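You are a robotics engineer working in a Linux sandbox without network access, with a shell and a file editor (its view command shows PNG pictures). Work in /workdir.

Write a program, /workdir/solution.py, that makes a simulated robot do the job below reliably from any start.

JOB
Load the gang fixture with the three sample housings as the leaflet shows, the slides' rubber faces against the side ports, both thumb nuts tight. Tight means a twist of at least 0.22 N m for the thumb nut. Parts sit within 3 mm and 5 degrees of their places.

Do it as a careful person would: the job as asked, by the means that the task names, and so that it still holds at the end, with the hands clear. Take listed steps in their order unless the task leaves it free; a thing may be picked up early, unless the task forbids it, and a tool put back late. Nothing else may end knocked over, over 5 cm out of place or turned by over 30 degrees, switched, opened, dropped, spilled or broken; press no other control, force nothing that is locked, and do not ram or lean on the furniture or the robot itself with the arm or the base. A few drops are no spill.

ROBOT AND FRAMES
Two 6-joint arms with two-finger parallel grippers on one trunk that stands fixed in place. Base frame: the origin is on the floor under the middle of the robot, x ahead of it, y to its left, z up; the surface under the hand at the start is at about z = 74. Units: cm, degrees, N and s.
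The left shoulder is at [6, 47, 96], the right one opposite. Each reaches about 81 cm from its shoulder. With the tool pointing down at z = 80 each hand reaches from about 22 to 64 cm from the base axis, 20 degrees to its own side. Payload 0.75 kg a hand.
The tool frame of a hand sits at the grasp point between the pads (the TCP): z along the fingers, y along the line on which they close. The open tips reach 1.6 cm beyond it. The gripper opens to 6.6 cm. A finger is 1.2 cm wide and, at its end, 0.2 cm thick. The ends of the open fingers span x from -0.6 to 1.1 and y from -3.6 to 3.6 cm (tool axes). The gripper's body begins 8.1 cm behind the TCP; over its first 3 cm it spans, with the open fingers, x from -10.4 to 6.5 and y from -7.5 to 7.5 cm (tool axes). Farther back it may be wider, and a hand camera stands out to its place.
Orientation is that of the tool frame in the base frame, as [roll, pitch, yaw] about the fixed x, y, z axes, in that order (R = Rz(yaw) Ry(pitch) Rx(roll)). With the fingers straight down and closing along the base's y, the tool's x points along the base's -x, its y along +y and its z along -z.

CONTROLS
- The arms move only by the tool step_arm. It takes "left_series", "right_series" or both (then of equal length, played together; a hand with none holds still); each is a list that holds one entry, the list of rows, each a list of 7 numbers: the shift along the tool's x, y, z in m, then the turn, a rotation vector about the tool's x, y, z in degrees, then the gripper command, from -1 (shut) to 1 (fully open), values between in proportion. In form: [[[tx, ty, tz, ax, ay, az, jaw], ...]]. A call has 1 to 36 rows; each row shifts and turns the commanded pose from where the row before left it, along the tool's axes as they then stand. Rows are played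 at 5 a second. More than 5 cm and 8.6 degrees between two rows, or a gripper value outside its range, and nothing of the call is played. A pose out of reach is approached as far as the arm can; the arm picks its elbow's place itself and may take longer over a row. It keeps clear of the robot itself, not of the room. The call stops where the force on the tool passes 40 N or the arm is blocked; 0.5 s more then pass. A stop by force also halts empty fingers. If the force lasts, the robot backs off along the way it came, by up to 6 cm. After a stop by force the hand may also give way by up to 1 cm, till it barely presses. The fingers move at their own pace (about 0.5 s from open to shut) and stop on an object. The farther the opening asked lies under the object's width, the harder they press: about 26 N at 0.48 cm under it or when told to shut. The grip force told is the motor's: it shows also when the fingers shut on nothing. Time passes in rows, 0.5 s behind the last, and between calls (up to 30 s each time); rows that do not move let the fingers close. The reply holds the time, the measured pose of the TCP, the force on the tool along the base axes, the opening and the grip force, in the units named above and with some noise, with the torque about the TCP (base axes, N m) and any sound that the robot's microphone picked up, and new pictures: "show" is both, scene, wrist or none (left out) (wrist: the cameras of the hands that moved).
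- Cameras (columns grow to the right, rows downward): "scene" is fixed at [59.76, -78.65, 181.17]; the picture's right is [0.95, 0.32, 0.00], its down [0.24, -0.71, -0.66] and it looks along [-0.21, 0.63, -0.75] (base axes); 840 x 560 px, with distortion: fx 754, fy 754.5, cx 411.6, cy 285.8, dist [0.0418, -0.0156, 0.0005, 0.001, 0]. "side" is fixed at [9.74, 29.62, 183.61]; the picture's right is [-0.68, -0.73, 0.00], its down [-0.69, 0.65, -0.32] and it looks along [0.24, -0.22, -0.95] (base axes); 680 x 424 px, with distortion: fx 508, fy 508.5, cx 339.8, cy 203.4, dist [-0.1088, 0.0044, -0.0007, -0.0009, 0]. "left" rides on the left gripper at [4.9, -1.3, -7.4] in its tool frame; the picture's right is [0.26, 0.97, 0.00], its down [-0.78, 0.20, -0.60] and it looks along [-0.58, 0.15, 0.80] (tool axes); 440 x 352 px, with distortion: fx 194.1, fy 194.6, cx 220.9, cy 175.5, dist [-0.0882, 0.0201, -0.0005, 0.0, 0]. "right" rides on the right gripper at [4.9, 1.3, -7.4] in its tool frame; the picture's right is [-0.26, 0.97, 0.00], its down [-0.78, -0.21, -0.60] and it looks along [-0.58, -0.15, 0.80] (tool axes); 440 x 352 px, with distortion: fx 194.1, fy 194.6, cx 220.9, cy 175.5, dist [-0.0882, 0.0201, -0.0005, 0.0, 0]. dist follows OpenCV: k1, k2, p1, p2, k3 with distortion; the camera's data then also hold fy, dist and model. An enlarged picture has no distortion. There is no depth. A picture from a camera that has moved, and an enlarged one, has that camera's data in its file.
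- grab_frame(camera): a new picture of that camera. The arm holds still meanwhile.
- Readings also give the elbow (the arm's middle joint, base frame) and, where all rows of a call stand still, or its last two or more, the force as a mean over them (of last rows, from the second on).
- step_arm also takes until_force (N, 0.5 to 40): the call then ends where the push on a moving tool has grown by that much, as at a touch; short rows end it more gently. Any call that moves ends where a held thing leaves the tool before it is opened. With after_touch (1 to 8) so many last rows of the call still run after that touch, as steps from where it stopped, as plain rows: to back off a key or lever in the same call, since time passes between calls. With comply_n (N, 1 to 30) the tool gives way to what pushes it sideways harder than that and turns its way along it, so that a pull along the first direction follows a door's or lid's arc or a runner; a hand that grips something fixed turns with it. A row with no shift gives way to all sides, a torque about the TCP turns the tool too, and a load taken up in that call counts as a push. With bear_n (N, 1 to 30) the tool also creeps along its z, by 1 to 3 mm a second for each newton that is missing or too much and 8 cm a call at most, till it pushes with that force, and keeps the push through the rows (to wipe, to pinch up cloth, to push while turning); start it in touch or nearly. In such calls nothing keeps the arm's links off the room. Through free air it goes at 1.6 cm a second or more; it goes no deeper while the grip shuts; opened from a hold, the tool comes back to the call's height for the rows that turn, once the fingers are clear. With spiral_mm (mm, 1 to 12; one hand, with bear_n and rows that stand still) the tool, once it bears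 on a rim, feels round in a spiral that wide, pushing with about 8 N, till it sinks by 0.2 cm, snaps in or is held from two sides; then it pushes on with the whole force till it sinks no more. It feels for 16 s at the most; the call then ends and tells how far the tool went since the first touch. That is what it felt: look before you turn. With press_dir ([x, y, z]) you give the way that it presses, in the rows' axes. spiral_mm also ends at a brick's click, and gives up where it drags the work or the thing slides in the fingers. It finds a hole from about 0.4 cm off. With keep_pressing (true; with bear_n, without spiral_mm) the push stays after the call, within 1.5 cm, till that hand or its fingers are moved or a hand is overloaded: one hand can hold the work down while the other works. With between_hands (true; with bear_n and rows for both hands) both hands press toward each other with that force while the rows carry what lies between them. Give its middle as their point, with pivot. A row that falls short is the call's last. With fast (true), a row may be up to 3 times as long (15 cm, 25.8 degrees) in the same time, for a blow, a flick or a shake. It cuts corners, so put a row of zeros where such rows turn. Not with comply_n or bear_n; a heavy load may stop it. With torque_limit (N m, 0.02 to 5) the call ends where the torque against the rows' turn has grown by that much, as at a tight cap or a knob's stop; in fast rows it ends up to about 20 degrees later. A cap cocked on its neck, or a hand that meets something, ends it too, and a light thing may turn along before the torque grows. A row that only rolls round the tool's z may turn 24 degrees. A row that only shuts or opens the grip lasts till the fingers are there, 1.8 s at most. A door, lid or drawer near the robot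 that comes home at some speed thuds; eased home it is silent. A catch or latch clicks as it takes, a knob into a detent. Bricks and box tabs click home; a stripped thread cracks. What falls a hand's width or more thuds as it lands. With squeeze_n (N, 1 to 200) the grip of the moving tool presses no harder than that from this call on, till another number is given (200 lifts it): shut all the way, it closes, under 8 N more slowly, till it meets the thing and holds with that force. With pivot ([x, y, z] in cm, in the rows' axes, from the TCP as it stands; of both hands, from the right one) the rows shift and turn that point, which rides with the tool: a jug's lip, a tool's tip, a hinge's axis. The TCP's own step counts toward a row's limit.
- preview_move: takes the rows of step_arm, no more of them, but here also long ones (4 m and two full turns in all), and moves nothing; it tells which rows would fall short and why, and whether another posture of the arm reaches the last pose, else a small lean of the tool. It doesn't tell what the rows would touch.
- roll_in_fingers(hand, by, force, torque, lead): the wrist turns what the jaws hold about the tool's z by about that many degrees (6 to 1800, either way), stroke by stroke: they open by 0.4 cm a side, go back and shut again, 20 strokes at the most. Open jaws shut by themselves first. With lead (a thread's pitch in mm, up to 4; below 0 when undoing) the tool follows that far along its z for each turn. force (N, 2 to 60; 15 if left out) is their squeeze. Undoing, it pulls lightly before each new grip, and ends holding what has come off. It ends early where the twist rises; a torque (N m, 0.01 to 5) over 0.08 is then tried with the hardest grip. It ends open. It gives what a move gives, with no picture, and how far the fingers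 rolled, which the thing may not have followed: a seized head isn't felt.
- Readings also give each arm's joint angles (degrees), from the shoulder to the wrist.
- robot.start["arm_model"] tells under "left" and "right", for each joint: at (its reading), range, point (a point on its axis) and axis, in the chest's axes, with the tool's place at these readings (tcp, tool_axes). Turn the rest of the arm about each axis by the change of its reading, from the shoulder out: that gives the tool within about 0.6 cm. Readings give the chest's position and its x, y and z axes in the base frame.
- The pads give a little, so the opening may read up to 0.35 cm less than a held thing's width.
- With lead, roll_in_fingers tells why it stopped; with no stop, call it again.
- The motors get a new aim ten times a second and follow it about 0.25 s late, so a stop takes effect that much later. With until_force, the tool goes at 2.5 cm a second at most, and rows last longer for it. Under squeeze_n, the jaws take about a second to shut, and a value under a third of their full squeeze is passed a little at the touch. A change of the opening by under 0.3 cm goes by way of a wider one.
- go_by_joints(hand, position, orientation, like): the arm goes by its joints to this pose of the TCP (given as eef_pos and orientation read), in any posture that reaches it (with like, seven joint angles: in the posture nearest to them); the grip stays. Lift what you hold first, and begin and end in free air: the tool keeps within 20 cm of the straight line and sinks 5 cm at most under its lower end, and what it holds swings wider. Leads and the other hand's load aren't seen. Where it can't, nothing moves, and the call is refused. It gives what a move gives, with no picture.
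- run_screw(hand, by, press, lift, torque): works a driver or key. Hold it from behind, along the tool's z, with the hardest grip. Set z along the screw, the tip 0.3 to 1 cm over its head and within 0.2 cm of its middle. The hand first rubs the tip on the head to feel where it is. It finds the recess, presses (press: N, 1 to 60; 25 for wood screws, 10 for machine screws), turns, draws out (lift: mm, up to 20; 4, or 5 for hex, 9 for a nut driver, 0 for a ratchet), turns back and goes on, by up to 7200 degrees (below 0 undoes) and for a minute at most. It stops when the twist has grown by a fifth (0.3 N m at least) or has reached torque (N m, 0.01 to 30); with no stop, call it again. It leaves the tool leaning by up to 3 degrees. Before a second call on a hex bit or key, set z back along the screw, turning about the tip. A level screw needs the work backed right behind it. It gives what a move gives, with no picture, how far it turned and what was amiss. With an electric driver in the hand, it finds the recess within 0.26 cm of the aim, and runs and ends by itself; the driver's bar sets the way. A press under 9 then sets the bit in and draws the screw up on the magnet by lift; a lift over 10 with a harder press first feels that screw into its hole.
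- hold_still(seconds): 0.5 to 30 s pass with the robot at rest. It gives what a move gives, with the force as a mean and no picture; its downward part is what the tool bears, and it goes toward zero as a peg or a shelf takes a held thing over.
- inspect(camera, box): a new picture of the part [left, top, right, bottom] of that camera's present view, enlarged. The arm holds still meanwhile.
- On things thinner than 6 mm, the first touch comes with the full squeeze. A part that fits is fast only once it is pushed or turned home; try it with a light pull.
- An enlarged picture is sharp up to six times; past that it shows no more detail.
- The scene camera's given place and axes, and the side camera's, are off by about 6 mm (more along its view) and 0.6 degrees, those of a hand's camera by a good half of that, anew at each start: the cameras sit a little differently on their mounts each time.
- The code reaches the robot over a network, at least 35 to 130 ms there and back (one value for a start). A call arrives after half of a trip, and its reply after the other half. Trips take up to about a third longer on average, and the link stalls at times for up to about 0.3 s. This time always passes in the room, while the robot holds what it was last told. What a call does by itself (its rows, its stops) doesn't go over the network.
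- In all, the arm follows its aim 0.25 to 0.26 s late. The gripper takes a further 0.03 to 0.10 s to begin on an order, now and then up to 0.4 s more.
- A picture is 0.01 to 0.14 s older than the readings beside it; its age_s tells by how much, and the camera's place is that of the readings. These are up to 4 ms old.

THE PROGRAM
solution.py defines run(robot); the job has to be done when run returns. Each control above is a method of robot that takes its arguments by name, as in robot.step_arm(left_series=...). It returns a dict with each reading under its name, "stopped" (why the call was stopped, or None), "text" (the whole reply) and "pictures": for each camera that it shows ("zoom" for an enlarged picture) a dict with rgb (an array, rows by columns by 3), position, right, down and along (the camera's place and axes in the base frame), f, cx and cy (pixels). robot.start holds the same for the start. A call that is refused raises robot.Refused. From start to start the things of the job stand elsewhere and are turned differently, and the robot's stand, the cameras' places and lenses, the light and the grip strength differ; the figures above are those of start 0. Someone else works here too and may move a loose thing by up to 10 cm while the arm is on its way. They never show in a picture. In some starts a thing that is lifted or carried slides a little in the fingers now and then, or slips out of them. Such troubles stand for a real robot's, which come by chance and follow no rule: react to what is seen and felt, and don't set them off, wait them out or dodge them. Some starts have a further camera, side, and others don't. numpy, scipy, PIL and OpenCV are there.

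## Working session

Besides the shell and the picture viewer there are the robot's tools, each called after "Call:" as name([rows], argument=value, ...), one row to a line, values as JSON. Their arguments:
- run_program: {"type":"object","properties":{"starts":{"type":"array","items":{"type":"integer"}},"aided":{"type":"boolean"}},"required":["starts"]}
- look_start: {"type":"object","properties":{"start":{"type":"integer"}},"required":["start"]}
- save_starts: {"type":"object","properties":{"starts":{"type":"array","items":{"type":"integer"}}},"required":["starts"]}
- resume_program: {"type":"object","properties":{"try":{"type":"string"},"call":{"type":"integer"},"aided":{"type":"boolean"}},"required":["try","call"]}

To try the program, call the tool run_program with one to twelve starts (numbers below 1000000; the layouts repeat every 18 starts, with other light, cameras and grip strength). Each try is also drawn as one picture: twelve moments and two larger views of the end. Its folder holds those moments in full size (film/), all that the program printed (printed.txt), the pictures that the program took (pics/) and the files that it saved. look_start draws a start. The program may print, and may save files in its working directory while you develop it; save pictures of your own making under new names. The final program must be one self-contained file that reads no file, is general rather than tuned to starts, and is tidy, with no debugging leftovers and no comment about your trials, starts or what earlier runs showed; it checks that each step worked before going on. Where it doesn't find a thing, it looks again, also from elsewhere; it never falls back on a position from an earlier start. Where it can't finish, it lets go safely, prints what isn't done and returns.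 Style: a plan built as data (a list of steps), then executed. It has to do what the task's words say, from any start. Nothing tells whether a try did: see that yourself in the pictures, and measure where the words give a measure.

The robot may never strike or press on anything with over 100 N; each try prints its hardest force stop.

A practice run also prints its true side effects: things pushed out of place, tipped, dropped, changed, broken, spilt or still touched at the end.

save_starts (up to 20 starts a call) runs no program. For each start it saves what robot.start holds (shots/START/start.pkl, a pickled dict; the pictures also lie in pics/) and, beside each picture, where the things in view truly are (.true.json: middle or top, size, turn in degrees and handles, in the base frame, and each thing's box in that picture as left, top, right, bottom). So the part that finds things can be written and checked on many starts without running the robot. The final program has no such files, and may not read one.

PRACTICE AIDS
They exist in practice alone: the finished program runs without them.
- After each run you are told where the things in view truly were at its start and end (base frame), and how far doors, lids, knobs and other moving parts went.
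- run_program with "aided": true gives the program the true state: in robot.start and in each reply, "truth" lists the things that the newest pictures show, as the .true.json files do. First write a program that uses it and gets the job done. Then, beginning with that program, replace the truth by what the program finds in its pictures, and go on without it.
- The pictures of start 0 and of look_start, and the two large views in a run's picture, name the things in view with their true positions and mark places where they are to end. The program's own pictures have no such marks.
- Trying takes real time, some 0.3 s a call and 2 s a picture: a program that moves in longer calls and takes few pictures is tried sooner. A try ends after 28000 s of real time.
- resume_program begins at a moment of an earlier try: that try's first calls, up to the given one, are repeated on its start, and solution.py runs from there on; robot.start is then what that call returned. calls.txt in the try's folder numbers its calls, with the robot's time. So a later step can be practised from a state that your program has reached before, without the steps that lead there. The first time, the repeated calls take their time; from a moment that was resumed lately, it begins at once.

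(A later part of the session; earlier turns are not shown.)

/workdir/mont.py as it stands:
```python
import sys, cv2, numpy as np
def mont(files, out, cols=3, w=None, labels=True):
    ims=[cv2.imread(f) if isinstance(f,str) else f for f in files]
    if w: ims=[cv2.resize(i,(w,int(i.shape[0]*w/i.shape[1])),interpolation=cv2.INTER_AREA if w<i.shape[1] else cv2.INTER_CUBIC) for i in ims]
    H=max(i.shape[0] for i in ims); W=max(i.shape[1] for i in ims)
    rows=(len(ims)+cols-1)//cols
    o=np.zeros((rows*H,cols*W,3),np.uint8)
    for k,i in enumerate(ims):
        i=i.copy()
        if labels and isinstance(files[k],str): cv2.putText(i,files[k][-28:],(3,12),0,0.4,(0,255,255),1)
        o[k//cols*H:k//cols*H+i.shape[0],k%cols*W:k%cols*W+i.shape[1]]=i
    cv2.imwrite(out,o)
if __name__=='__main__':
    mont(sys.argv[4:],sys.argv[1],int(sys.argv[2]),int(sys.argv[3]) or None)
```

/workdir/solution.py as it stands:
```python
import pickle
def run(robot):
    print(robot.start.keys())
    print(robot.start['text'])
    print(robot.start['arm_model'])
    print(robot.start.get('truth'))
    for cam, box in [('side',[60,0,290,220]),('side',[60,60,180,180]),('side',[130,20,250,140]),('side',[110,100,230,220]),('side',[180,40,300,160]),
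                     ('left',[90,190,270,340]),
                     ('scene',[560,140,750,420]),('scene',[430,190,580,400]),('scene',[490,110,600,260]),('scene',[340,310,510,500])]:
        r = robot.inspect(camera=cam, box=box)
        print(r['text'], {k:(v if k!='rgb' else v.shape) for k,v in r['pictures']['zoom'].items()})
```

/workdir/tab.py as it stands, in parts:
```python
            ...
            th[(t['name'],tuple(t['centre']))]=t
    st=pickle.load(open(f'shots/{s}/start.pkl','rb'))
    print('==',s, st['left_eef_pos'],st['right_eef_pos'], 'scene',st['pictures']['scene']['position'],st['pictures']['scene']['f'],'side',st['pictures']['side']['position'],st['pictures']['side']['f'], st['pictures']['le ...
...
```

View /workdir/tmp/a.png

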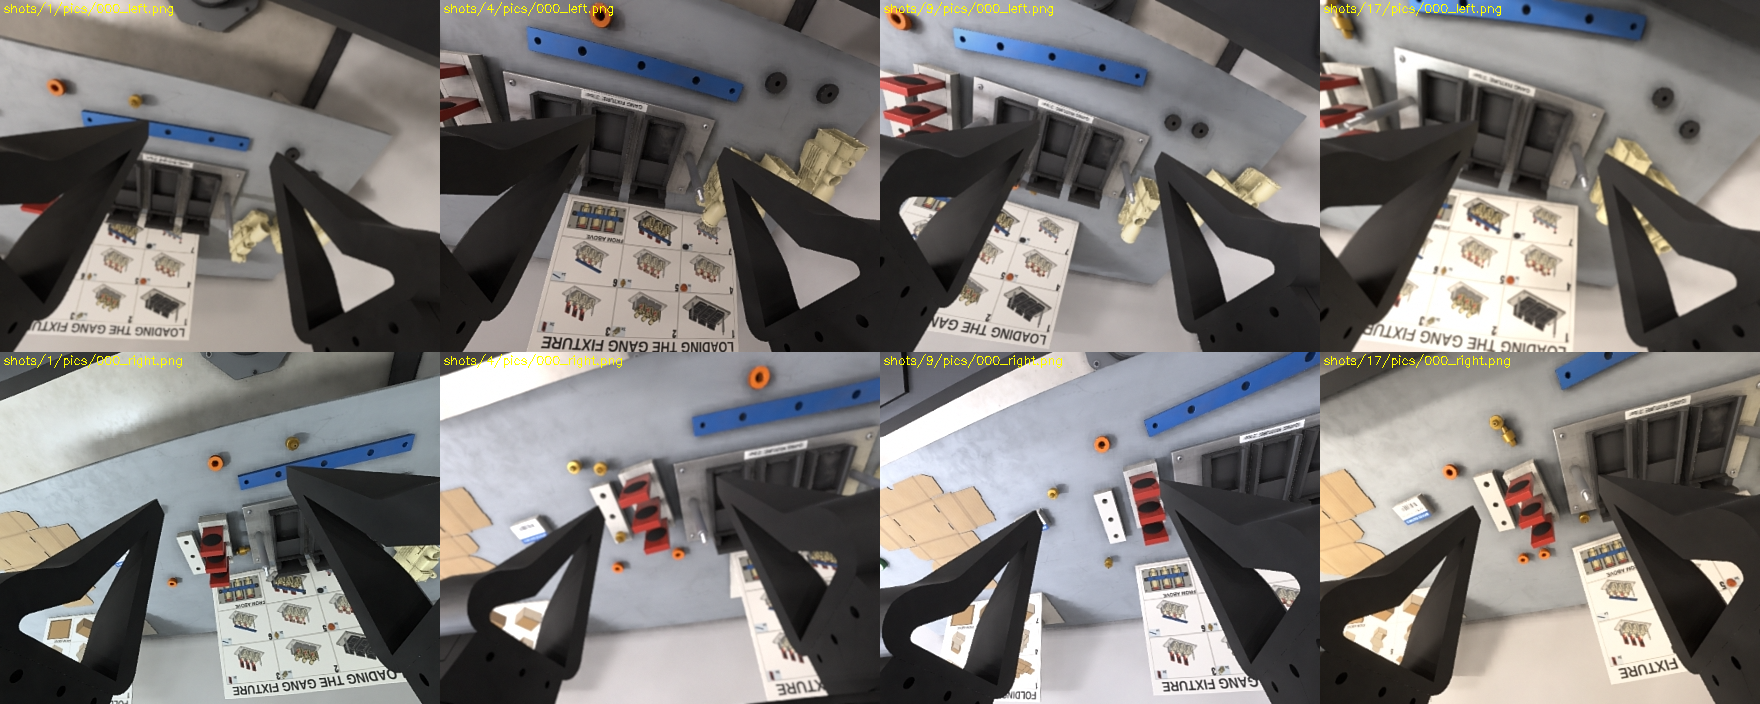

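```bash
cd /workdir; cat > xlib.py <<'EOF'
import numpy as np, pickle, time
from scipy.spatial.transform import Rotation as Rot
def R_of(rpy): return Rot.from_euler('xyz', rpy, degrees=True).as_matrix()
def rv(v): return Rot.from_rotvec(np.radians(v)).as_matrix()
def down(yaw=0, pitch=0, roll=0):
    return rv([0,0,yaw]) @ rv([0,pitch,0]) @ rv([roll,0,0]) @ np.diag([-1.,1,-1])
LOG=[]
class Arm:
    def __init__(s, robot, side):
        s.robot=robot; s.side=side; s.upd(robot.start); s.cp=s.p.copy(); s.cR=s.R.copy(); s.jaw=1.
    def upd(s,r):
        s.r=r; s.p=np.array(r[s.side+'_eef_pos']); s.R=R_of(r[s.side+'_orientation'])
    def rows(s,p,R,step=3.,ang=7.,n=None):
        d=np.asarray(p,float)-s.cp; w=Rot.from_matrix(s.cR.T@R).as_rotvec()
        n=n or max(1,int(np.ceil(max(np.linalg.norm(d)/step,np.degrees(np.linalg.norm(w))/ang))))
        rows=[]; Rk=s.cR
        for k in range(n):
            rows.append([*(Rk.T@d/n/100),*np.degrees(w/n),s.jaw]); Rk=Rk@Rot.from_rotvec(w/n).as_matrix()
        return [[float(x) for x in r] for r in rows]
    def go(s,p,R=None,step=3.,n=None,tag='',pad=0,**kw):
        R=s.cR if R is None else R
        rows=s.rows(p,R,step,n=n)+[[0,0,0,0,0,0,s.jaw]]*pad
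        for i in range(0,len(rows),36):
            r=s.robot.step_arm(**{s.side+'_series':[rows[i:i+36]]},**kw)
        s.upd(r); s.cp=np.array(p,float); s.cR=R
        print(tag,'t',r['t'],'cmd',np.round(s.cp,2),'err',np.round(s.p-s.cp,2),'rot',np.round(np.degrees(Rot.from_matrix(s.R@R.T).as_rotvec()),1),'F',r[s.side+'_contact_force'],'w',r[s.side+'_width'],r['stopped'])
        LOG.append(('move',s.side,s.cp.copy(),s.cR.copy(),{k:v for k,v in r.items() if k!='pictures'}))
        return r
    def zoom(s,box,tag=''):
        r=s.robot.inspect(camera=s.side,box=box); LOG.append(('zoom',s.side,tag,box,r,s.r)); return r
    def grab(s,tag=''):
        r=s.robot.grab_frame(camera=s.side); LOG.append(('grab',s.side,tag,None,r,s.r)); return r
def dump(): pickle.dump(LOG,open('log.pkl','wb'))
EOF
cat > x1.py <<'EOF'
def run(robot):
    import os
    print(os.getcwd(), os.path.exists('/workdir/xlib.py'), os.cpu_count(), [m for m in dir(robot) if not m.startswith('_')])
    L=Arm(robot,'left'); Rr=Arm(robot,'right')
    t0=time.time()
    for i in range(3): L.go(L.cp,tag='still')
    print(L.r['text'])
    Rr.go([28,-35,105],down())
    L.go([45,9,100],down())
    for i in range(2): L.go(L.cp,tag='still')
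    r=L.grab(); print(r.keys(), r['text'])
    r=L.zoom([0,0,440,352]); print(r.keys(), r['text'],{k:v for k,v in r['pictures']['zoom'].items() if k!='rgb'})
    for d in ([.1,0,0],[.1,0,0],[.1,0,0],[.1,0,0],[.1,0,0],[-.1,0,0],[-.1,0,0],[-.1,0,0],[-.1,0,0],[-.1,0,0],[0,.2,0],[0,.2,0],[0,.2,0],[0,-.2,0],[0,-.2,0],[0,-.2,0],[0,0,.2],[0,0,.2],[0,0,.2],[0,0,-.2],[0,0,-.2],[0,0,-.2]):
        L.go(L.cp+d,tag=str(d))
    print('time',time.time()-t0)
    for p,yaw,pitch in (([55,9,95],0,0),([55,9,95],0,20),([50,9,92],45,0),([48,9,92],90,0),([48,12,92],-90,0),([45,12,95],-180,0),([45,12,95],-90,0),([52,33,95],0,0),([48,36,92],-90,0),([45,42,92],0,0)):
        L.go(p,down(yaw,pitch)); L.grab(); print(L.r['left_joint angles'])
    L.go([30,40,105],down())
    print('time',time.time()-t0)
    for cam,box in (('scene',[450,220,570,400]),('side',[190,110,390,290]),('side',[80,200,240,370])):
        LOG.append(('fix',cam,'',box,robot.inspect(camera=cam,box=box)))
    dump()
EOF
cat xlib.py x1.py > solution.py
```

```text
(no output)
```

Call:
run_program(starts=[0], aided=true)

```text
start 0: the program ran to its end; ended at 57 s after 55 calls; force stops 0; side effects: none; picture: runs/003_start0/film.png
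truly, at the start (base frame, cm): sample housing middle [49.6, 31.9, 79.2], turned 170.0 degrees; blanking slide middle [35.0, -14.3, 79.9], turned -89.0 degrees; sealing sleeve middle [27.8, -2.7, 74.9], turned -15.0 degrees; test nipple middle [34.6, -29.0, 75.8], turned -110.0 degrees; sample housing middle [48.3, 44.1, 79.2], turned -173.0 degrees; blanking slide middle [39.8, -14.2, 79.9], turned -89.0 degrees; sealing sleeve middle [28.8, -10.3, 74.9], turned -6.0 degrees; test nipple middle [64.6, -12.3, 75.8], turned 161.0 degrees; sample housing middle [45.9, 54.2, 79.2], turned 1.0 degrees; blanking slide middle [44.6, -14.2, 79.9], turned -89.0 degrees; sealing sleeve middle [52.1, -15.1, 74.9], turned 171.0 degrees; test nipple middle [35.5, -21.6, 75.8], turned 15.0 degrees; clamp bar middle [33.5, 10.1, 74.6], turned -92.0 degrees; thumb nut middle [33.9, 34.8, 74.9], turned -1.0 degrees; thumb nut middle [33.9, 45.8, 74.9], turned 168.0 degrees; slide holder middle [39.9, -14.2, 75.5], turned -89.0 degrees
truly, at the end (base frame, cm): sample housing middle [49.6, 31.9, 79.2], turned 170.0 degrees; blanking slide middle [35.0, -14.3, 79.9], turned -89.0 degrees; sealing sleeve middle [27.8, -2.7, 74.9], turned -15.0 degrees; test nipple middle [34.6, -29.0, 75.8], turned -110.0 degrees; sample housing middle [48.3, 44.1, 79.2], turned -173.0 degrees; blanking slide middle [39.8, -14.2, 79.9], turned -89.0 degrees; sealing sleeve middle [28.8, -10.3, 74.9], turned -6.0 degrees; test nipple middle [64.6, -12.3, 75.8], turned 161.0 degrees; sample housing middle [45.9, 54.2, 79.2], turned 1.0 degrees; blanking slide middle [44.6, -14.2, 79.9], turned -89.0 degrees; sealing sleeve middle [52.1, -15.1, 74.9], turned 171.0 degrees; test nipple middle [35.5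, -21.6, 75.8], turned 15.0 degrees; clamp bar middle [33.5, 10.1, 74.6], turned -92.0 degrees; thumb nut middle [33.9, 34.8, 74.9], turned -1.0 degrees; thumb nut middle [33.9, 45.8, 74.9], turned 168.0 degrees; bush pack middle [45.5, -41.0, 75.0], turned -84.0 degrees
-8.2, 7.8, -4.4] w 6.59 None
[0, -0.2, 0] t 21.0 cmd [ 45.   9. 100.] err [0.08 0.1  0.05] rot [-0.   0.5 -0. ] F [-9.6, 10.5, -3.3] w 6.59 None
[0, 0, 0.2] t 21.8 cmd [ 45.    9.  100.2] err [0.11 0.09 0.03] rot [ 0.   0.5 -0.1] F [-8.2, 8.7, -3.5] w 6.59 None
[0, 0, 0.2] t 22.6 cmd [ 45.    9.  100.4] err [0.08 0.12 0.09] rot [ 0.   0.5 -0.1] F [-10.5, 10.5, -5.1] w 6.59 None
[0, 0, 0.2] t 23.6 cmd [ 45.    9.  100.6] err [0.14 0.05 0.1 ] rot [ 0.   0.5 -0.1] F [-5.6, 5.7, -1.8] w 6.59 None
[0, 0, -0.2] t 24.4 cmd [ 45.    9.  100.4] err [ 0.21 -0.02 -0.21] rot [ 0.   0.5 -0.1] F [6.3, -6.0, 2.8] w 6.59 None
[0, 0, -0.2] t 25.1 cmd [ 45.    9.  100.2] err [ 0.23 -0.05 -0.45] rot [ 0.2  0.7 -0.1] F [9.0, -7.3, 3.2] w 6.59 None
[0, 0, -0.2] t 25.9 cmd [ 45.   9. 100.] err [ 0.21 -0.06 -1.01] rot [ 0.6  1.1 -0. ] F [12.2, -11.3, 2.5] w 6.59 None
time 26.98794960975647
 t 26.8 cmd [55.  9. 95.] err [-7.99 -0.07  3.97] rot [-0.1  0.4  0.2] F [-3.8, 2.8, -0.8] w 6.59 None
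[42.7, 54.7, 0.0, 14.8, 0.4, 110.7, 43.0]
 t 27.8 cmd [55.  9. 95.] err [-7.92 -0.16  3.13] rot [  0.2 -19.1   0.1] F [3.7, -2.8, 0.3] w 6.59 None
[42.7, 55.0, 0.0, 16.0, 0.5, 109.8, 42.9]
 t 30.2 cmd [50.  9. 92.] err [-6.56  0.05  1.46] rot [  0.2 -18.7  -0.3] F [7.4, -8.7, 0.7] w 6.59 None
[50.8, 29.2, 0.0, 74.0, -15.9, 65.6, 100.6]
 t 32.2 cmd [48.  9. 92.] err [-6.36  0.11  0.87] rot [  0.5 -18.9  -0.2] F [7.3, -8.8, -1.0] w 6.59 None
[52.5, 27.3, 0.0, 78.5, -17.0, 63.8, 148.4]
 t 38.1 cmd [48. 12. 92.] err [-6.66 -0.18  0.96] rot [  0.2 -18.9   0.1] F [2.8, -5.1, -1.6] w 6.59 None
[50.7, 22.8, 0.0, 85.7, -16.9, 60.6, -32.4]
 t 41.4 cmd [45. 12. 95.] err [-7.19  0.05 -0.11] rot [  0.1 -18.9   0.9] F [5.6, -6.3, -0.3] w 6.59 None
[54.1, 17.4, 0.0, 90.1, -17.4, 62.5, -118.3]
 t 44.6 cmd [45. 12. 95.] err [-7.25  0.14 -0.13] rot [  0.5 -19.   -0.2] F [3.3, -4.6, -1.0] w 6.59 None
[54.2, 17.3, 0.0, 90.4, -17.6, 62.5, -29.2]
 t 47.8 cmd [52. 33. 95.] err [-7.79 -0.02  2.33] rot [ -0.4 -19.1  -0.3] F [6.4, -2.7, 0.0] w 6.59 None
[23.6, 0.5, 0.0, 108.4, -8.8, 53.7, 27.5]
 t 51.1 cmd [48. 36. 92.] err [-6.51 -0.23  1.24] rot [ -0.7 -19.    0.6] F [5.7, -3.2, -1.2] w 6.59 None
[20.8, -2.7, 0.0, 120.7, -8.8, 44.3, -63.2]
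 t 54.3 cmd [45. 42. 92.] err [-6.37 -0.32  0.27] rot [ -0.8 -19.1  -0.6] F [5.2, -0.6, -0.1] w 6.59 None
[10.9, -9.6, 0.0, 130.6, -4.3, 40.2, 13.1]
 t 56.4 cmd [ 30.  40. 105.] err [-9.68  0.11 -5.37] rot [ -0.5 -19.5   0.5] F [7.8, -1.2, 1.2] w 6.59 None
time 63.818111181259155
```

```bash
cd /workdir; cat runs/002*/printed.txt | cut -c1-700; ls runs/002*/ runs/002*/pics
```

```text
cat: 'runs/002*/printed.txt': No such file or directory
ls: cannot access 'runs/002*/': No such file or directory
ls: cannot access 'runs/002*/pics': No such file or directory
```

```bash
cd /workdir; head -62 runs/003*/printed.txt | cut -c1-700; ls runs/003*/ runs/003*/pics
```

```text
/workdir/runs/003_start0 True 2 ['Refused', 'start']
still t 0.8 cmd [ 27.32   9.58 106.77] err [-0.04 -0.05  0.  ] rot [-0.1  0.1  0. ] F [1.2, -3.2, 2.1] w 6.59 None
still t 1.6 cmd [ 27.32   9.58 106.77] err [-0.04 -0.05  0.  ] rot [-0.1  0.1  0. ] F [1.8, -2.4, 1.3] w 6.59 None
still t 2.4 cmd [ 27.32   9.58 106.77] err [-0.04 -0.04 -0.01] rot [-0.1  0.1  0. ] F [2.5, -1.8, 1.6] w 6.59 None
t: 2.4
left_eef_pos: [27.28, 9.54, 106.76]
left_orientation: [179.0, -0.7, 179.8]
left_contact_force: [2.5, -1.8, 1.6]
left_mean force: [0.97, -2.46, 1.61]
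left_ft_torque: [0.09, -0.03, 0.02]
left_width: 6.59
left_grip_force: 0.0
left_joint angles: [60.3, 15.4, 0.0, 68.1, 0.2, 97.7, 60.1]
left_elbow: [12.79, 34.93, 123.31]
right_eef_pos: [26.53, -11.58, 109.12]
right_orientation: [-179.1, -0.4, -179.8]
right_contact_force: [1.2, 1.1, 0.1]
right_mean force: [0.59, 1.62, 1.2]
right_ft_torque: [-0.07, 0.01, -0.03]
right_width: 6.58
right_grip_force: 0.1
right_joint angles: [59.9, 11.3, 0.0, 69.5, -0.1, 100.3, 59.7]
right_elbow: [11.97, -36.95, 124.27]
left joints allow a turn about the tool's z of: [230.0, -110.0]
chest position: [-0.02, -0.02, 96.01]
chest axes: [[1.0, 0.0, 0.0], [0.0, 1.0, 0.0], [0.0, 0.0, 1.0]]
 t 4.6 cmd [ 28. -35. 105.] err [ 0.01  0.14 -0.02] rot [0.4 0.1 0.1] F [3.4, 4.1, 2.6] w 6.58 None
 t 6.6 cmd [ 45.   9. 100.] err [-0.05  0.01  0.11] rot [0.1 0.5 0.2] F [-10.4, 10.3, -4.6] w 6.59 None
still t 7.4 cmd [ 45.   9. 100.] err [ 0.   -0.02  0.12] rot [-0.   0.4  0.1] F [-11.1, 10.4, -4.2] w 6.59 None
still t 8.2 cmd [ 45.   9. 100.] err [ 0.   -0.02  0.12] rot [-0.   0.4  0.1] F [-9.7, 9.4, -4.2] w 6.59 None
dict_keys(['stopped', 'text', 'taken', 'truth', 'pictures']) taken
dict_keys(['stopped', 'text', '0.90 times; it has an f, cx and cy of its own', 'truth', 'pictures']) 0.90 times; it has an f, cx and cy of its own {'position': array([ 40.22,   7.62, 107.54]), 'right': array([-0.2579,  0.9662,  0.0014]), 'down': array([0.7803, 0.2075, 0.59  ]), 'along': array([ 0.5698,  0.1532, -0.8074]), 'f': 175.6, 'cx': 220.8, 'cy': 174.4, 'age_s': 0.021}
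[0.1, 0, 0] t 9.1 cmd [ 45.1   9.  100. ] err [-0.09 -0.03  0.11] rot [-0.   0.4  0.1] F [-10.9, 9.7, -5.0] w 6.59 None
[0.1, 0, 0] t 9.9 cmd [ 45.2   9.  100. ] err [-0.08 -0.14  0.07] rot [0.  0.5 0. ] F [-10.7, 10.9, -4.1] w 6.59 None
[0.1, 0, 0] t 10.6 cmd [ 45.3   9.  100. ] err [-0.16 -0.15  0.09] rot [0.  0.5 0. ] F [-11.2, 10.0, -4.3] w 6.59 None
[0.1, 0, 0] t 11.4 cmd [ 45.4   9.  100. ] err [-0.23 -0.17  0.1 ] rot [0.  0.5 0. ] F [-11.2, 9.5, -4.1] w 6.59 None
[0.1, 0, 0] t 12.3 cmd [ 45.5   9.  100. ] err [-0.22 -0.2   0.1 ] rot [0.  0.5 0. ] F [-9.5, 10.7, -3.0] w 6.59 None
[-0.1, 0, 0] t 13.1 cmd [ 45.4   9.  100. ] err [-0.02 -0.28 -0.03] rot [-0.1  0.3  0. ] F [3.9, -4.4, 3.8] w 6.59 None
[-0.1, 0, 0] t 13.8 cmd [ 45.3   9.  100. ] err [ 0.05 -0.25 -0.32] rot [ 0.1  0.6 -0. ] F [5.9, -6.6, 3.1] w 6.59 None
[-0.1, 0, 0] t 14.6 cmd [ 45.2   9.  100. ] err [ 0.14 -0.21 -0.75] rot [ 0.4  0.9 -0. ] F [10.4, -10.2, 3.4] w 6.59 None
[-0.1, 0, 0] t 15.4 cmd [ 45.1   9.  100. ] err [ 0.18 -0.15 -1.11] rot [ 0.7  1.2 -0. ] F [12.1, -11.7, 4.5] w 6.59 None
[-0.1, 0, 0] t 16.1 cmd [ 45.   9. 100.] err [ 0.27 -0.15 -1.12] rot [ 0.7  1.2 -0. ] F [13.0, -12.2, 3.5] w 6.59 None
[0, 0.2, 0] t 16.9 cmd [ 45.    9.2 100. ] err [ 0.11 -0.22 -1.08] rot [ 0.7  1.2 -0. ] F [12.3, -12.4, 3.2] w 6.59 None
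[0, 0.2, 0] t 17.7 cmd [ 45.    9.4 100. ] err [ 0.07 -0.37 -1.07] rot [ 0.7  1.2 -0. ] F [13.6, -13.0, 2.9] w 6.59 None
[0, 0.2, 0] t 18.7 cmd [ 45.    9.6 100. ] err [ 0.   -0.4  -1.04] rot [ 0.6  1.2 -0. ] F [12.5, -12.5, 3.4] w 6.59 None
[0, -0.2, 0] t 19.5 cmd [ 45.    9.4 100. ] err [-0.07 -0.12 -0.92] rot [ 0.7  1.3 -0. ] F [-1.9, 1.4, -2.6] w 6.59 None
[0, -0.2, 0] t 20.2 cmd [ 45.    9.2 100. ] err [ 0.02  0.01 -0.25] rot [ 0.3  0.8 -0. ] F [-8.2, 7.8, -4.4] w 6.59 None
[0, -0.2, 0] t 21.0 cmd [ 45.   9. 100.] err [0.08 0.1  0.05] rot [-0.   0.5 -0. ] F [-9.6, 10.5, -3.3] w 6.59 None
[0, 0, 0.2] t 21.8 cmd [ 45.    9.  100.2] err [0.11 0.09 0.03] rot [ 0.   0.5 -0.1] F [-8.2, 8.7, -3.5] w 6.59 None
[0, 0, 0.2] t 22.6 cmd [ 45.    9.  100.4] err [0.08 0.12 0.09] rot [ 0.   0.5 -0.1] F [-10.5, 10.5, -5.1] w 6.59 None
[0, 0, 0.2] t 23.6 cmd [ 45.    9.  100.6] err [0.14 0.05 0.1 ] rot [ 0.   0.5 -0.1] F [-5.6, 5.7, -1.8] w 6.59 None
[0, 0, -0.2] t 24.4 cmd [ 45.    9.  100.4] err [ 0.21 -0.02 -0.21] rot [ 0.   0.5 -0.1] F [6.3, -6.0, 2.8] w 6.59 None
[0, 0, -0.2] t 25.1 cmd [ 45.    9.  100.2] err [ 0.23 -0.05 -0.45] rot [ 0.2  0.7 -0.1] F [9.0, -7.3, 3.2] w 6.59 None
[0, 0, -0.2] t 25.9 cmd [ 45.   9. 100.] err [ 0.21 -0.06 -1.01] rot [ 0.6  1.1 -0. ] F [12.2, -11.3, 2.5] w 6.59 None
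time 26.98794960975647
 t 26.8 cmd [55.  9. 95.] err [-7.99 -0.07  3.97] rot [-0.1  0.4  0.2] F [-3.8, 2.8, -0.8] w 6.59 None
[42.7, 54.7, 0.0, 14.8, 0.4, 110.7, 43.0]
 t 27.8 cmd [55.  9. 95.] err [-7.92 -0.16  3.13] rot [  0.2 -19.1   0.1] F [3.7, -2.8, 0.3] w 6.59 None
[42.7, 55.0, 0.0, 16.0, 0.5, 109.8, 42.9]
 t 30.2 cmd [50.  9. 92.] err [-6.56  0.05  1.46] rot [  0.2 -18.7  -0.3] F [7.4, -8.7, 0.7] w 6.59 None
[50.8, 29.2, 0.0, 74.0, -15.9, 65.6, 100.6]
 t 32.2 cmd [48.  9. 92.] err [-6.36  0.11  0.87] rot [  0.5 -18.9  -0.2] F [7.3, -8.8, -1.0] w 6.59 None
runs/003_start0/:
calls.txt
film
film.png
log.pkl
pics
printed.txt
solution.py

runs/003_start0/pics:
000_left.json
000_left.png
000_right.json
000_right.png
000_scene.json
000_scene.png
000_side.json
000_side.png
009_left.json
009_left.png
010_zoom.json
010_zoom.png
037_left.json
037_left.png
039_left.json
039_left.png
042_left.json
042_left.png
044_left.json
044_left.png
047_left.json
047_left.png
049_left.json
049_left.png
052_left.json
052_left.png
054_left.json
054_left.png
057_left.json
057_left.png
059_left.json
059_left.png
062_zoom.json
062_zoom.png
063_zoom.json
063_zoom.png
064_zoom.json
064_zoom.png
```

```bash
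cd /workdir; python3 mont.py tmp/a.png 4 0 runs/003_start0/pics/0[0-5][1-9]_left.png runs/003_start0/pics/010_zoom.png;  python3 mont.py tmp/b.png 2 0 runs/003_start0/pics/06*_zoom.png
```

```text
(no output)
```

View /workdir/tmp/a.png

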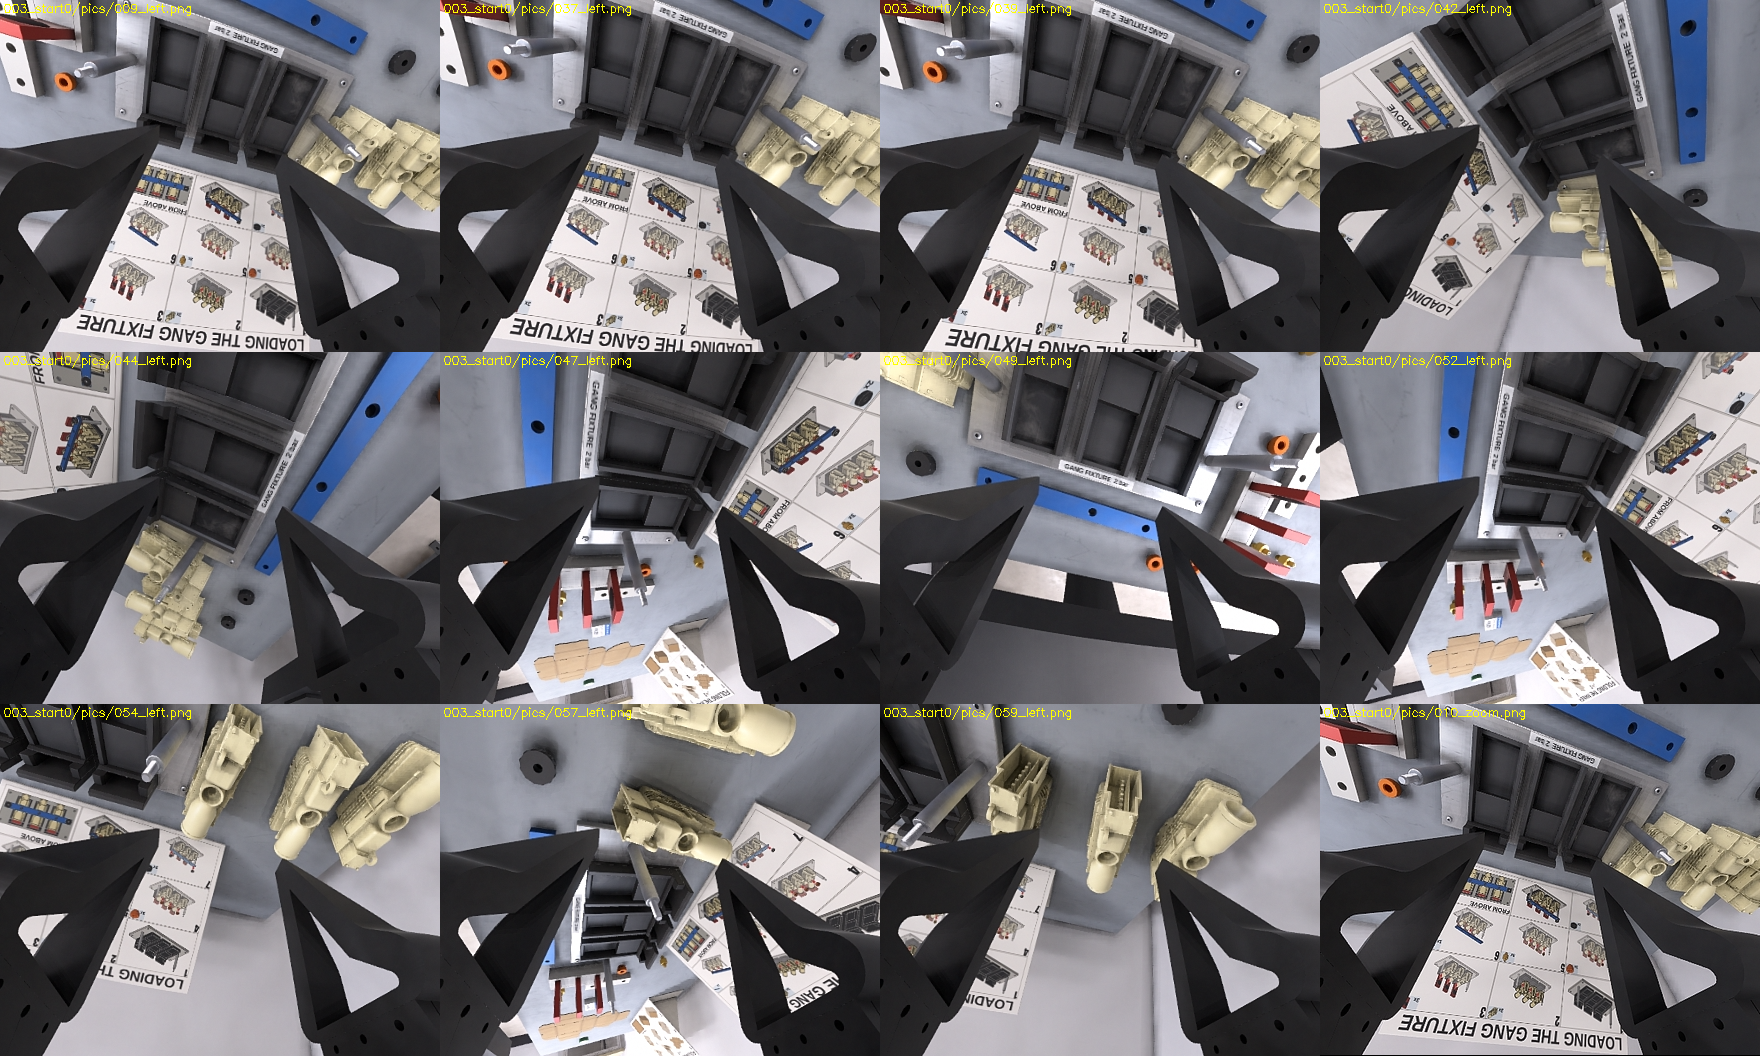

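View /workdir/tmp/b.png

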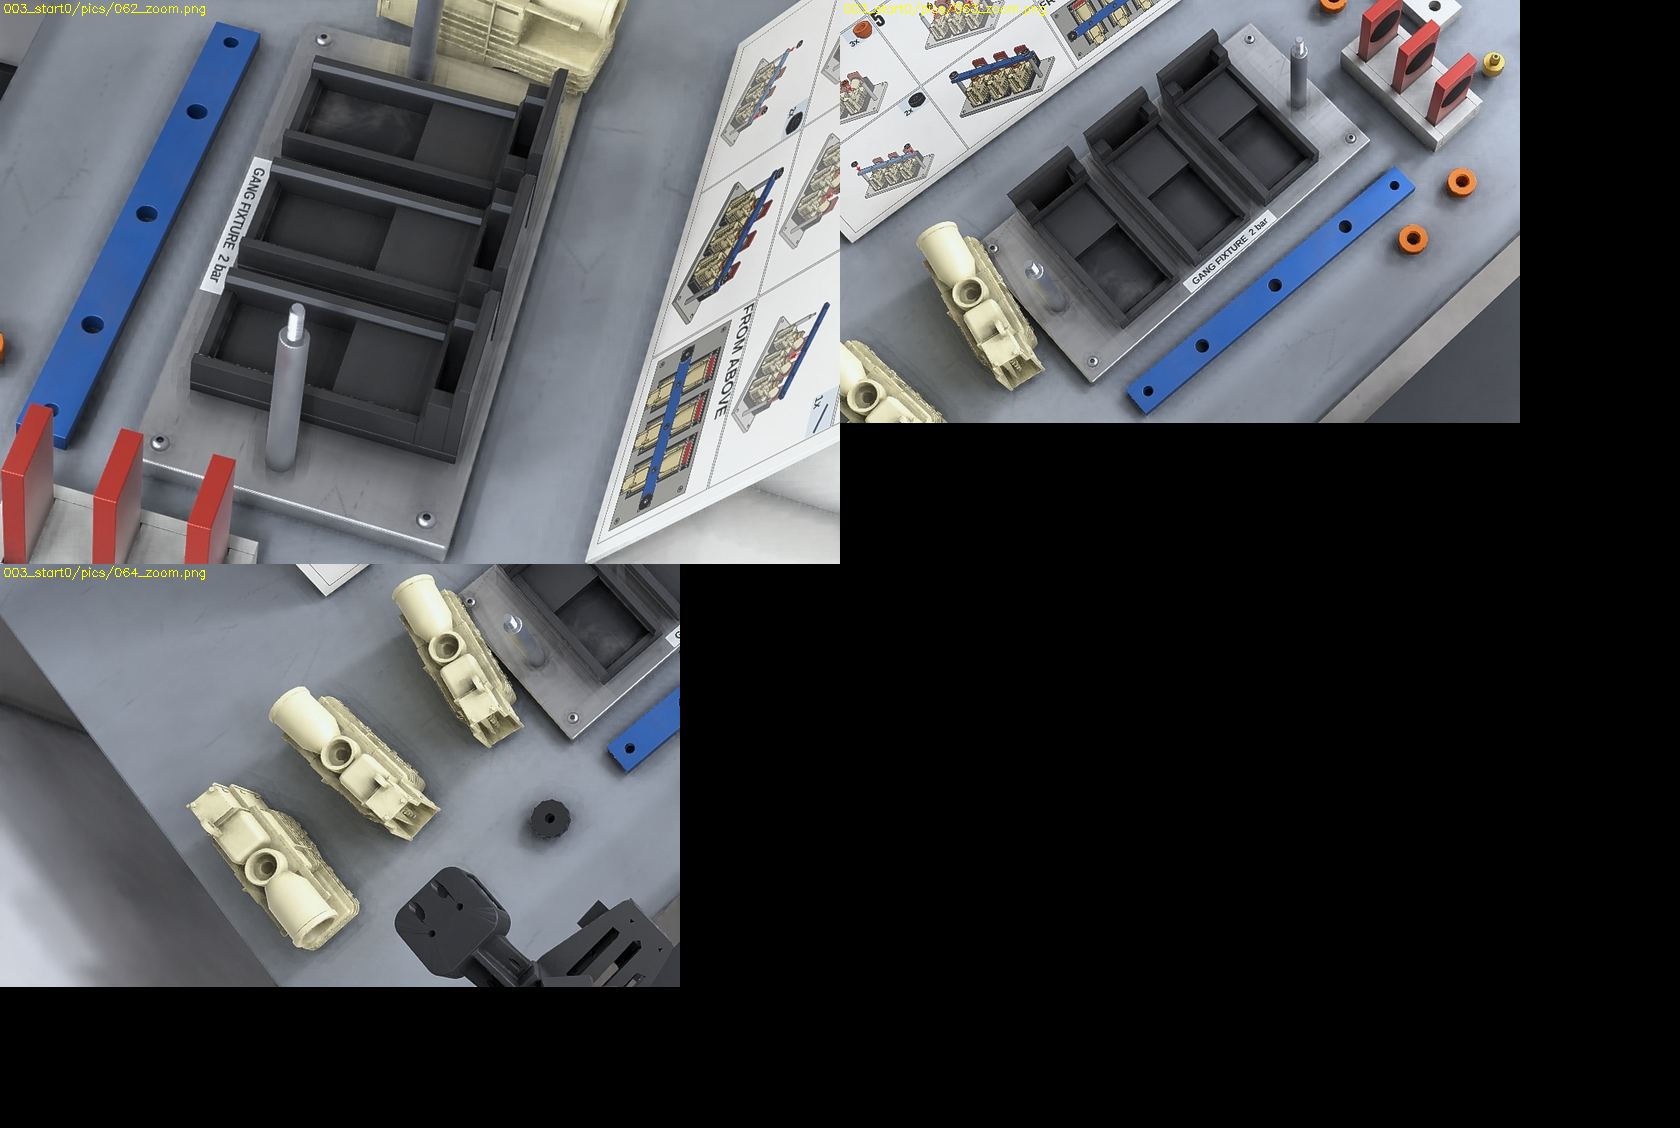

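```bash
cd /workdir; cat > vis.py <<'EOF'
import numpy as np, cv2, pickle, json, glob
from scipy.spatial.transform import Rotation as Rot
class Cam:
    def __init__(s,d):
        s.rgb=d.get('rgb'); s.p=np.array(d['position'],float)
        R=np.array([d['right'],d['down'],d['along']],float).T
        u,_,vt=np.linalg.svd(R); s.R=u@vt
        s.K=np.array([[d['f'],0,d['cx']],[0,d.get('fy',d['f']),d['cy']],[0,0,1.]]); s.dist=np.array(d.get('dist',[0]*5),float)
    def proj(s,X):
        X=np.asarray(X,float); c=(X-s.p)@s.R; x=c[...,0]/c[...,2]; y=c[...,1]/c[...,2]
        k1,k2,p1,p2,k3=s.dist; r=x*x+y*y; g=1+k1*r+k2*r*r+k3*r**3
        return np.stack([s.K[0,0]*(x*g+2*p1*x*y+p2*(r+2*x*x))+s.K[0,2], s.K[1,1]*(y*g+p1*(r+2*y*y)+2*p2*x*y)+s.K[1,2]],-1)
    def ray(s,uv):
        uv=np.asarray(uv,float); n=cv2.undistortPoints(uv.reshape(-1,1,2),s.K,s.dist).reshape(uv.shape)
        d=np.concatenate([n,np.ones(n.shape[:-1]+(1,))],-1)@s.R.T
        return d/np.linalg.norm(d,axis=-1,keepdims=True)
    def onz(s,uv,z):
        d=s.ray(uv); return s.p+d*((z-s.p[2])/d[...,2:3])
    def ortho(s,x0,x1,y0,y1,z,k=8):
        xs=np.arange(x1,x0,-1/k); ys=np.arange(y1,y0,-1/k)
        X=np.stack(np.meshgrid(xs,ys,indexing='ij')+(np.full((len(xs),len(ys)),z),),-1)
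        m=s.proj(X).astype(np.float32); return cv2.remap(s.rgb,m[...,0],m[...,1],cv2.INTER_LINEAR)
def save(n,im): cv2.imwrite(n,im[...,::-1])
def truth(s):
    th={}
    for f in glob.glob(f'shots/{s}/pics/*.true.json'):
        for t in json.load(open(f))['things']: th[(t['name'],tuple(t['centre']))]=t
    return list(th.values())
EOF
python3 - <<'EOF'
from vis import *
from mont import mont
ims=[]
for s in range(18):
    st=pickle.load(open(f'shots/{s}/start.pkl','rb'))
    best=max(('scene','side'),key=lambda c:-st['pictures'][c]['along'][2]+(0.1 if c=='scene' else 0))
    c=Cam(st['pictures'][best]); k=4.5
    o=c.ortho(15,90,-50,70,75.2,k).copy()
    for sy in (47,-47):
        for r in (59,):
            cv2.circle(o,(int((70-sy)*k),int((90-6)*k)),int(r*k),(0,255,0),1)
    for x in range(20,90,10): cv2.putText(o,str(x),(0,int((90-x)*k)+4),0,.35,(255,255,0),1); cv2.line(o,(int(70*k)-5,int((90-x)*k)),(int(70*k)+5,int((90-x)*k)),(255,255,0))
    cv2.putText(o,str(s),(30,20),0,.7,(255,0,0),2)
    ims.append(o[...,::-1].copy())
mont(ims[:9],'tmp/a.png',3);mont(ims[9:],'tmp/b.png',3)
EOF
```

```text
(no output)
```

View /workdir/tmp/a.png

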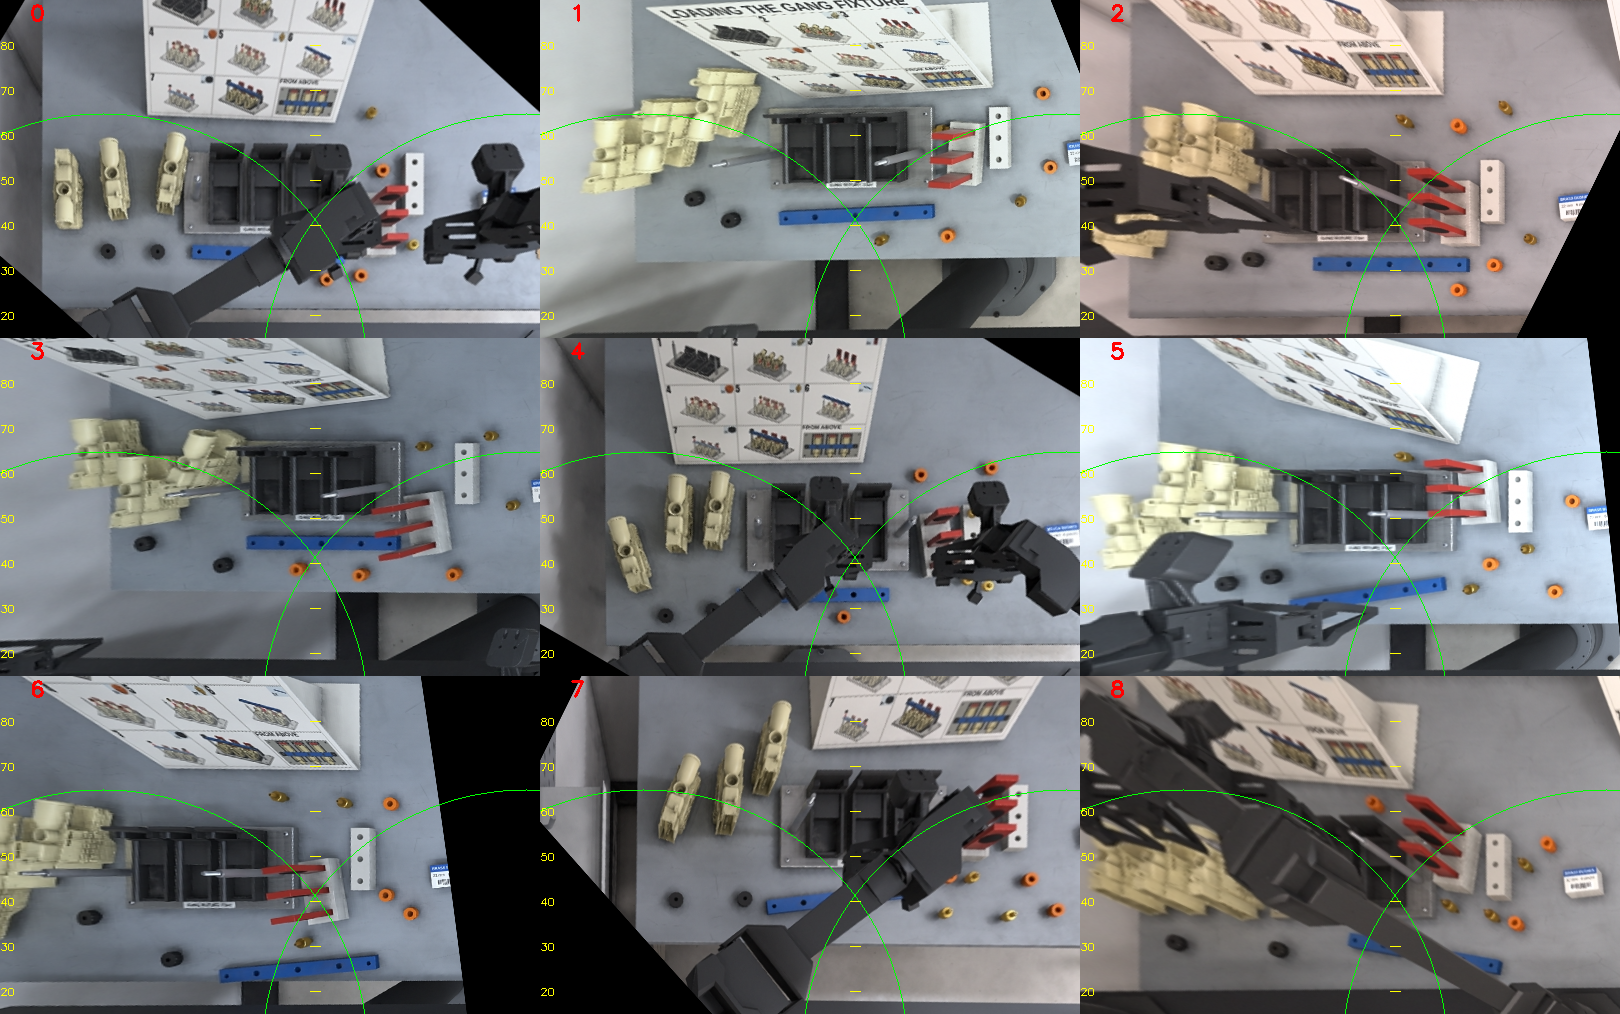

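View /workdir/tmp/b.png

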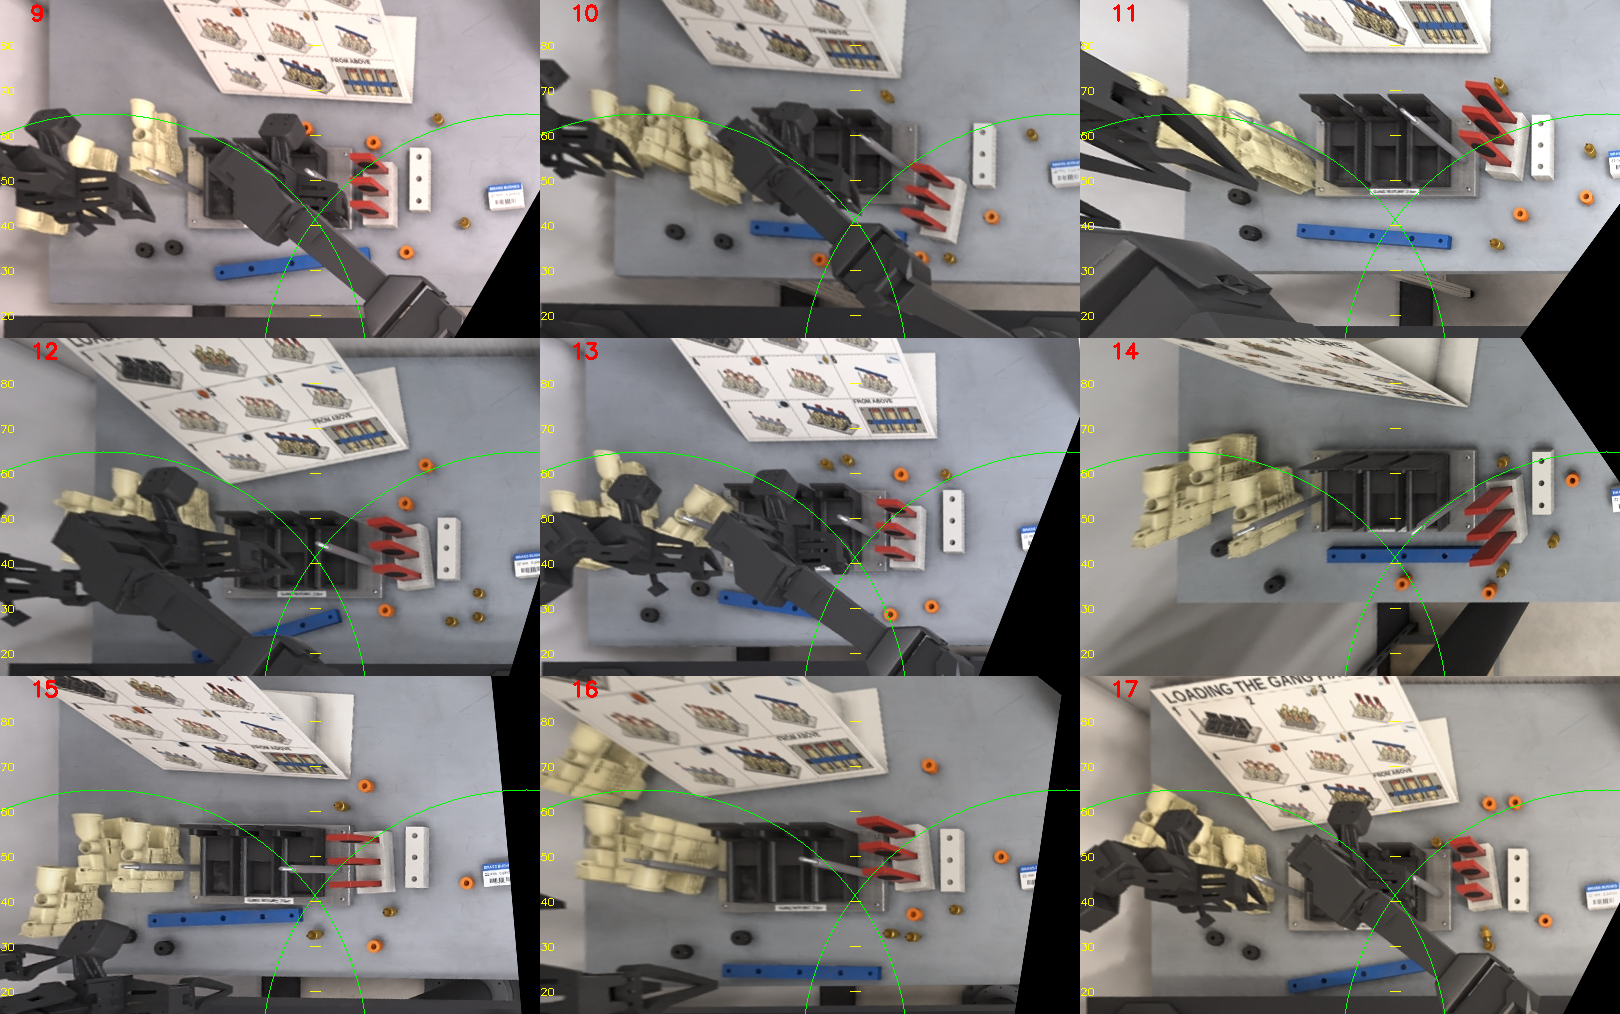

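```bash
cd /workdir
python3 - <<'EOF'
from vis import *
from mont import mont
L=pickle.load(open('runs/003_start0/log.pkl','rb'))
fx=[l for l in L if l[0]=='fix']
ims=[]
for l in fx[:2]:
    c=Cam(l[4]['pictures']['zoom']); k=20
    o=c.ortho(30,62,-10,32,75.2,k).copy()
    for x in range(30,62,2): cv2.putText(o,str(x),(0,int((62-x)*k)+4),0,.35,(255,255,0),1)
    for y in range(-10,32,2): cv2.putText(o,str(y),(int((32-y)*k)-5,10),0,.35,(255,255,0),1)
    ims.append(o[...,::-1].copy())
    print([ (t['name'],t['box']) for t in l[4]['truth']])
mont(ims,'tmp/a.png',2)
for s in range(18):
    st=pickle.load(open(f'shots/{s}/start.pkl','rb')); print(s,st['chest position'],st['chest axes'][0],st['arm_model']['left']['point'][1],st['left_width'],st['right_joint angles'])
EOF
```

```text
Traceback (most recent call last):
  File "<stdin>", line 12, in <module>
KeyError: 'box'
```

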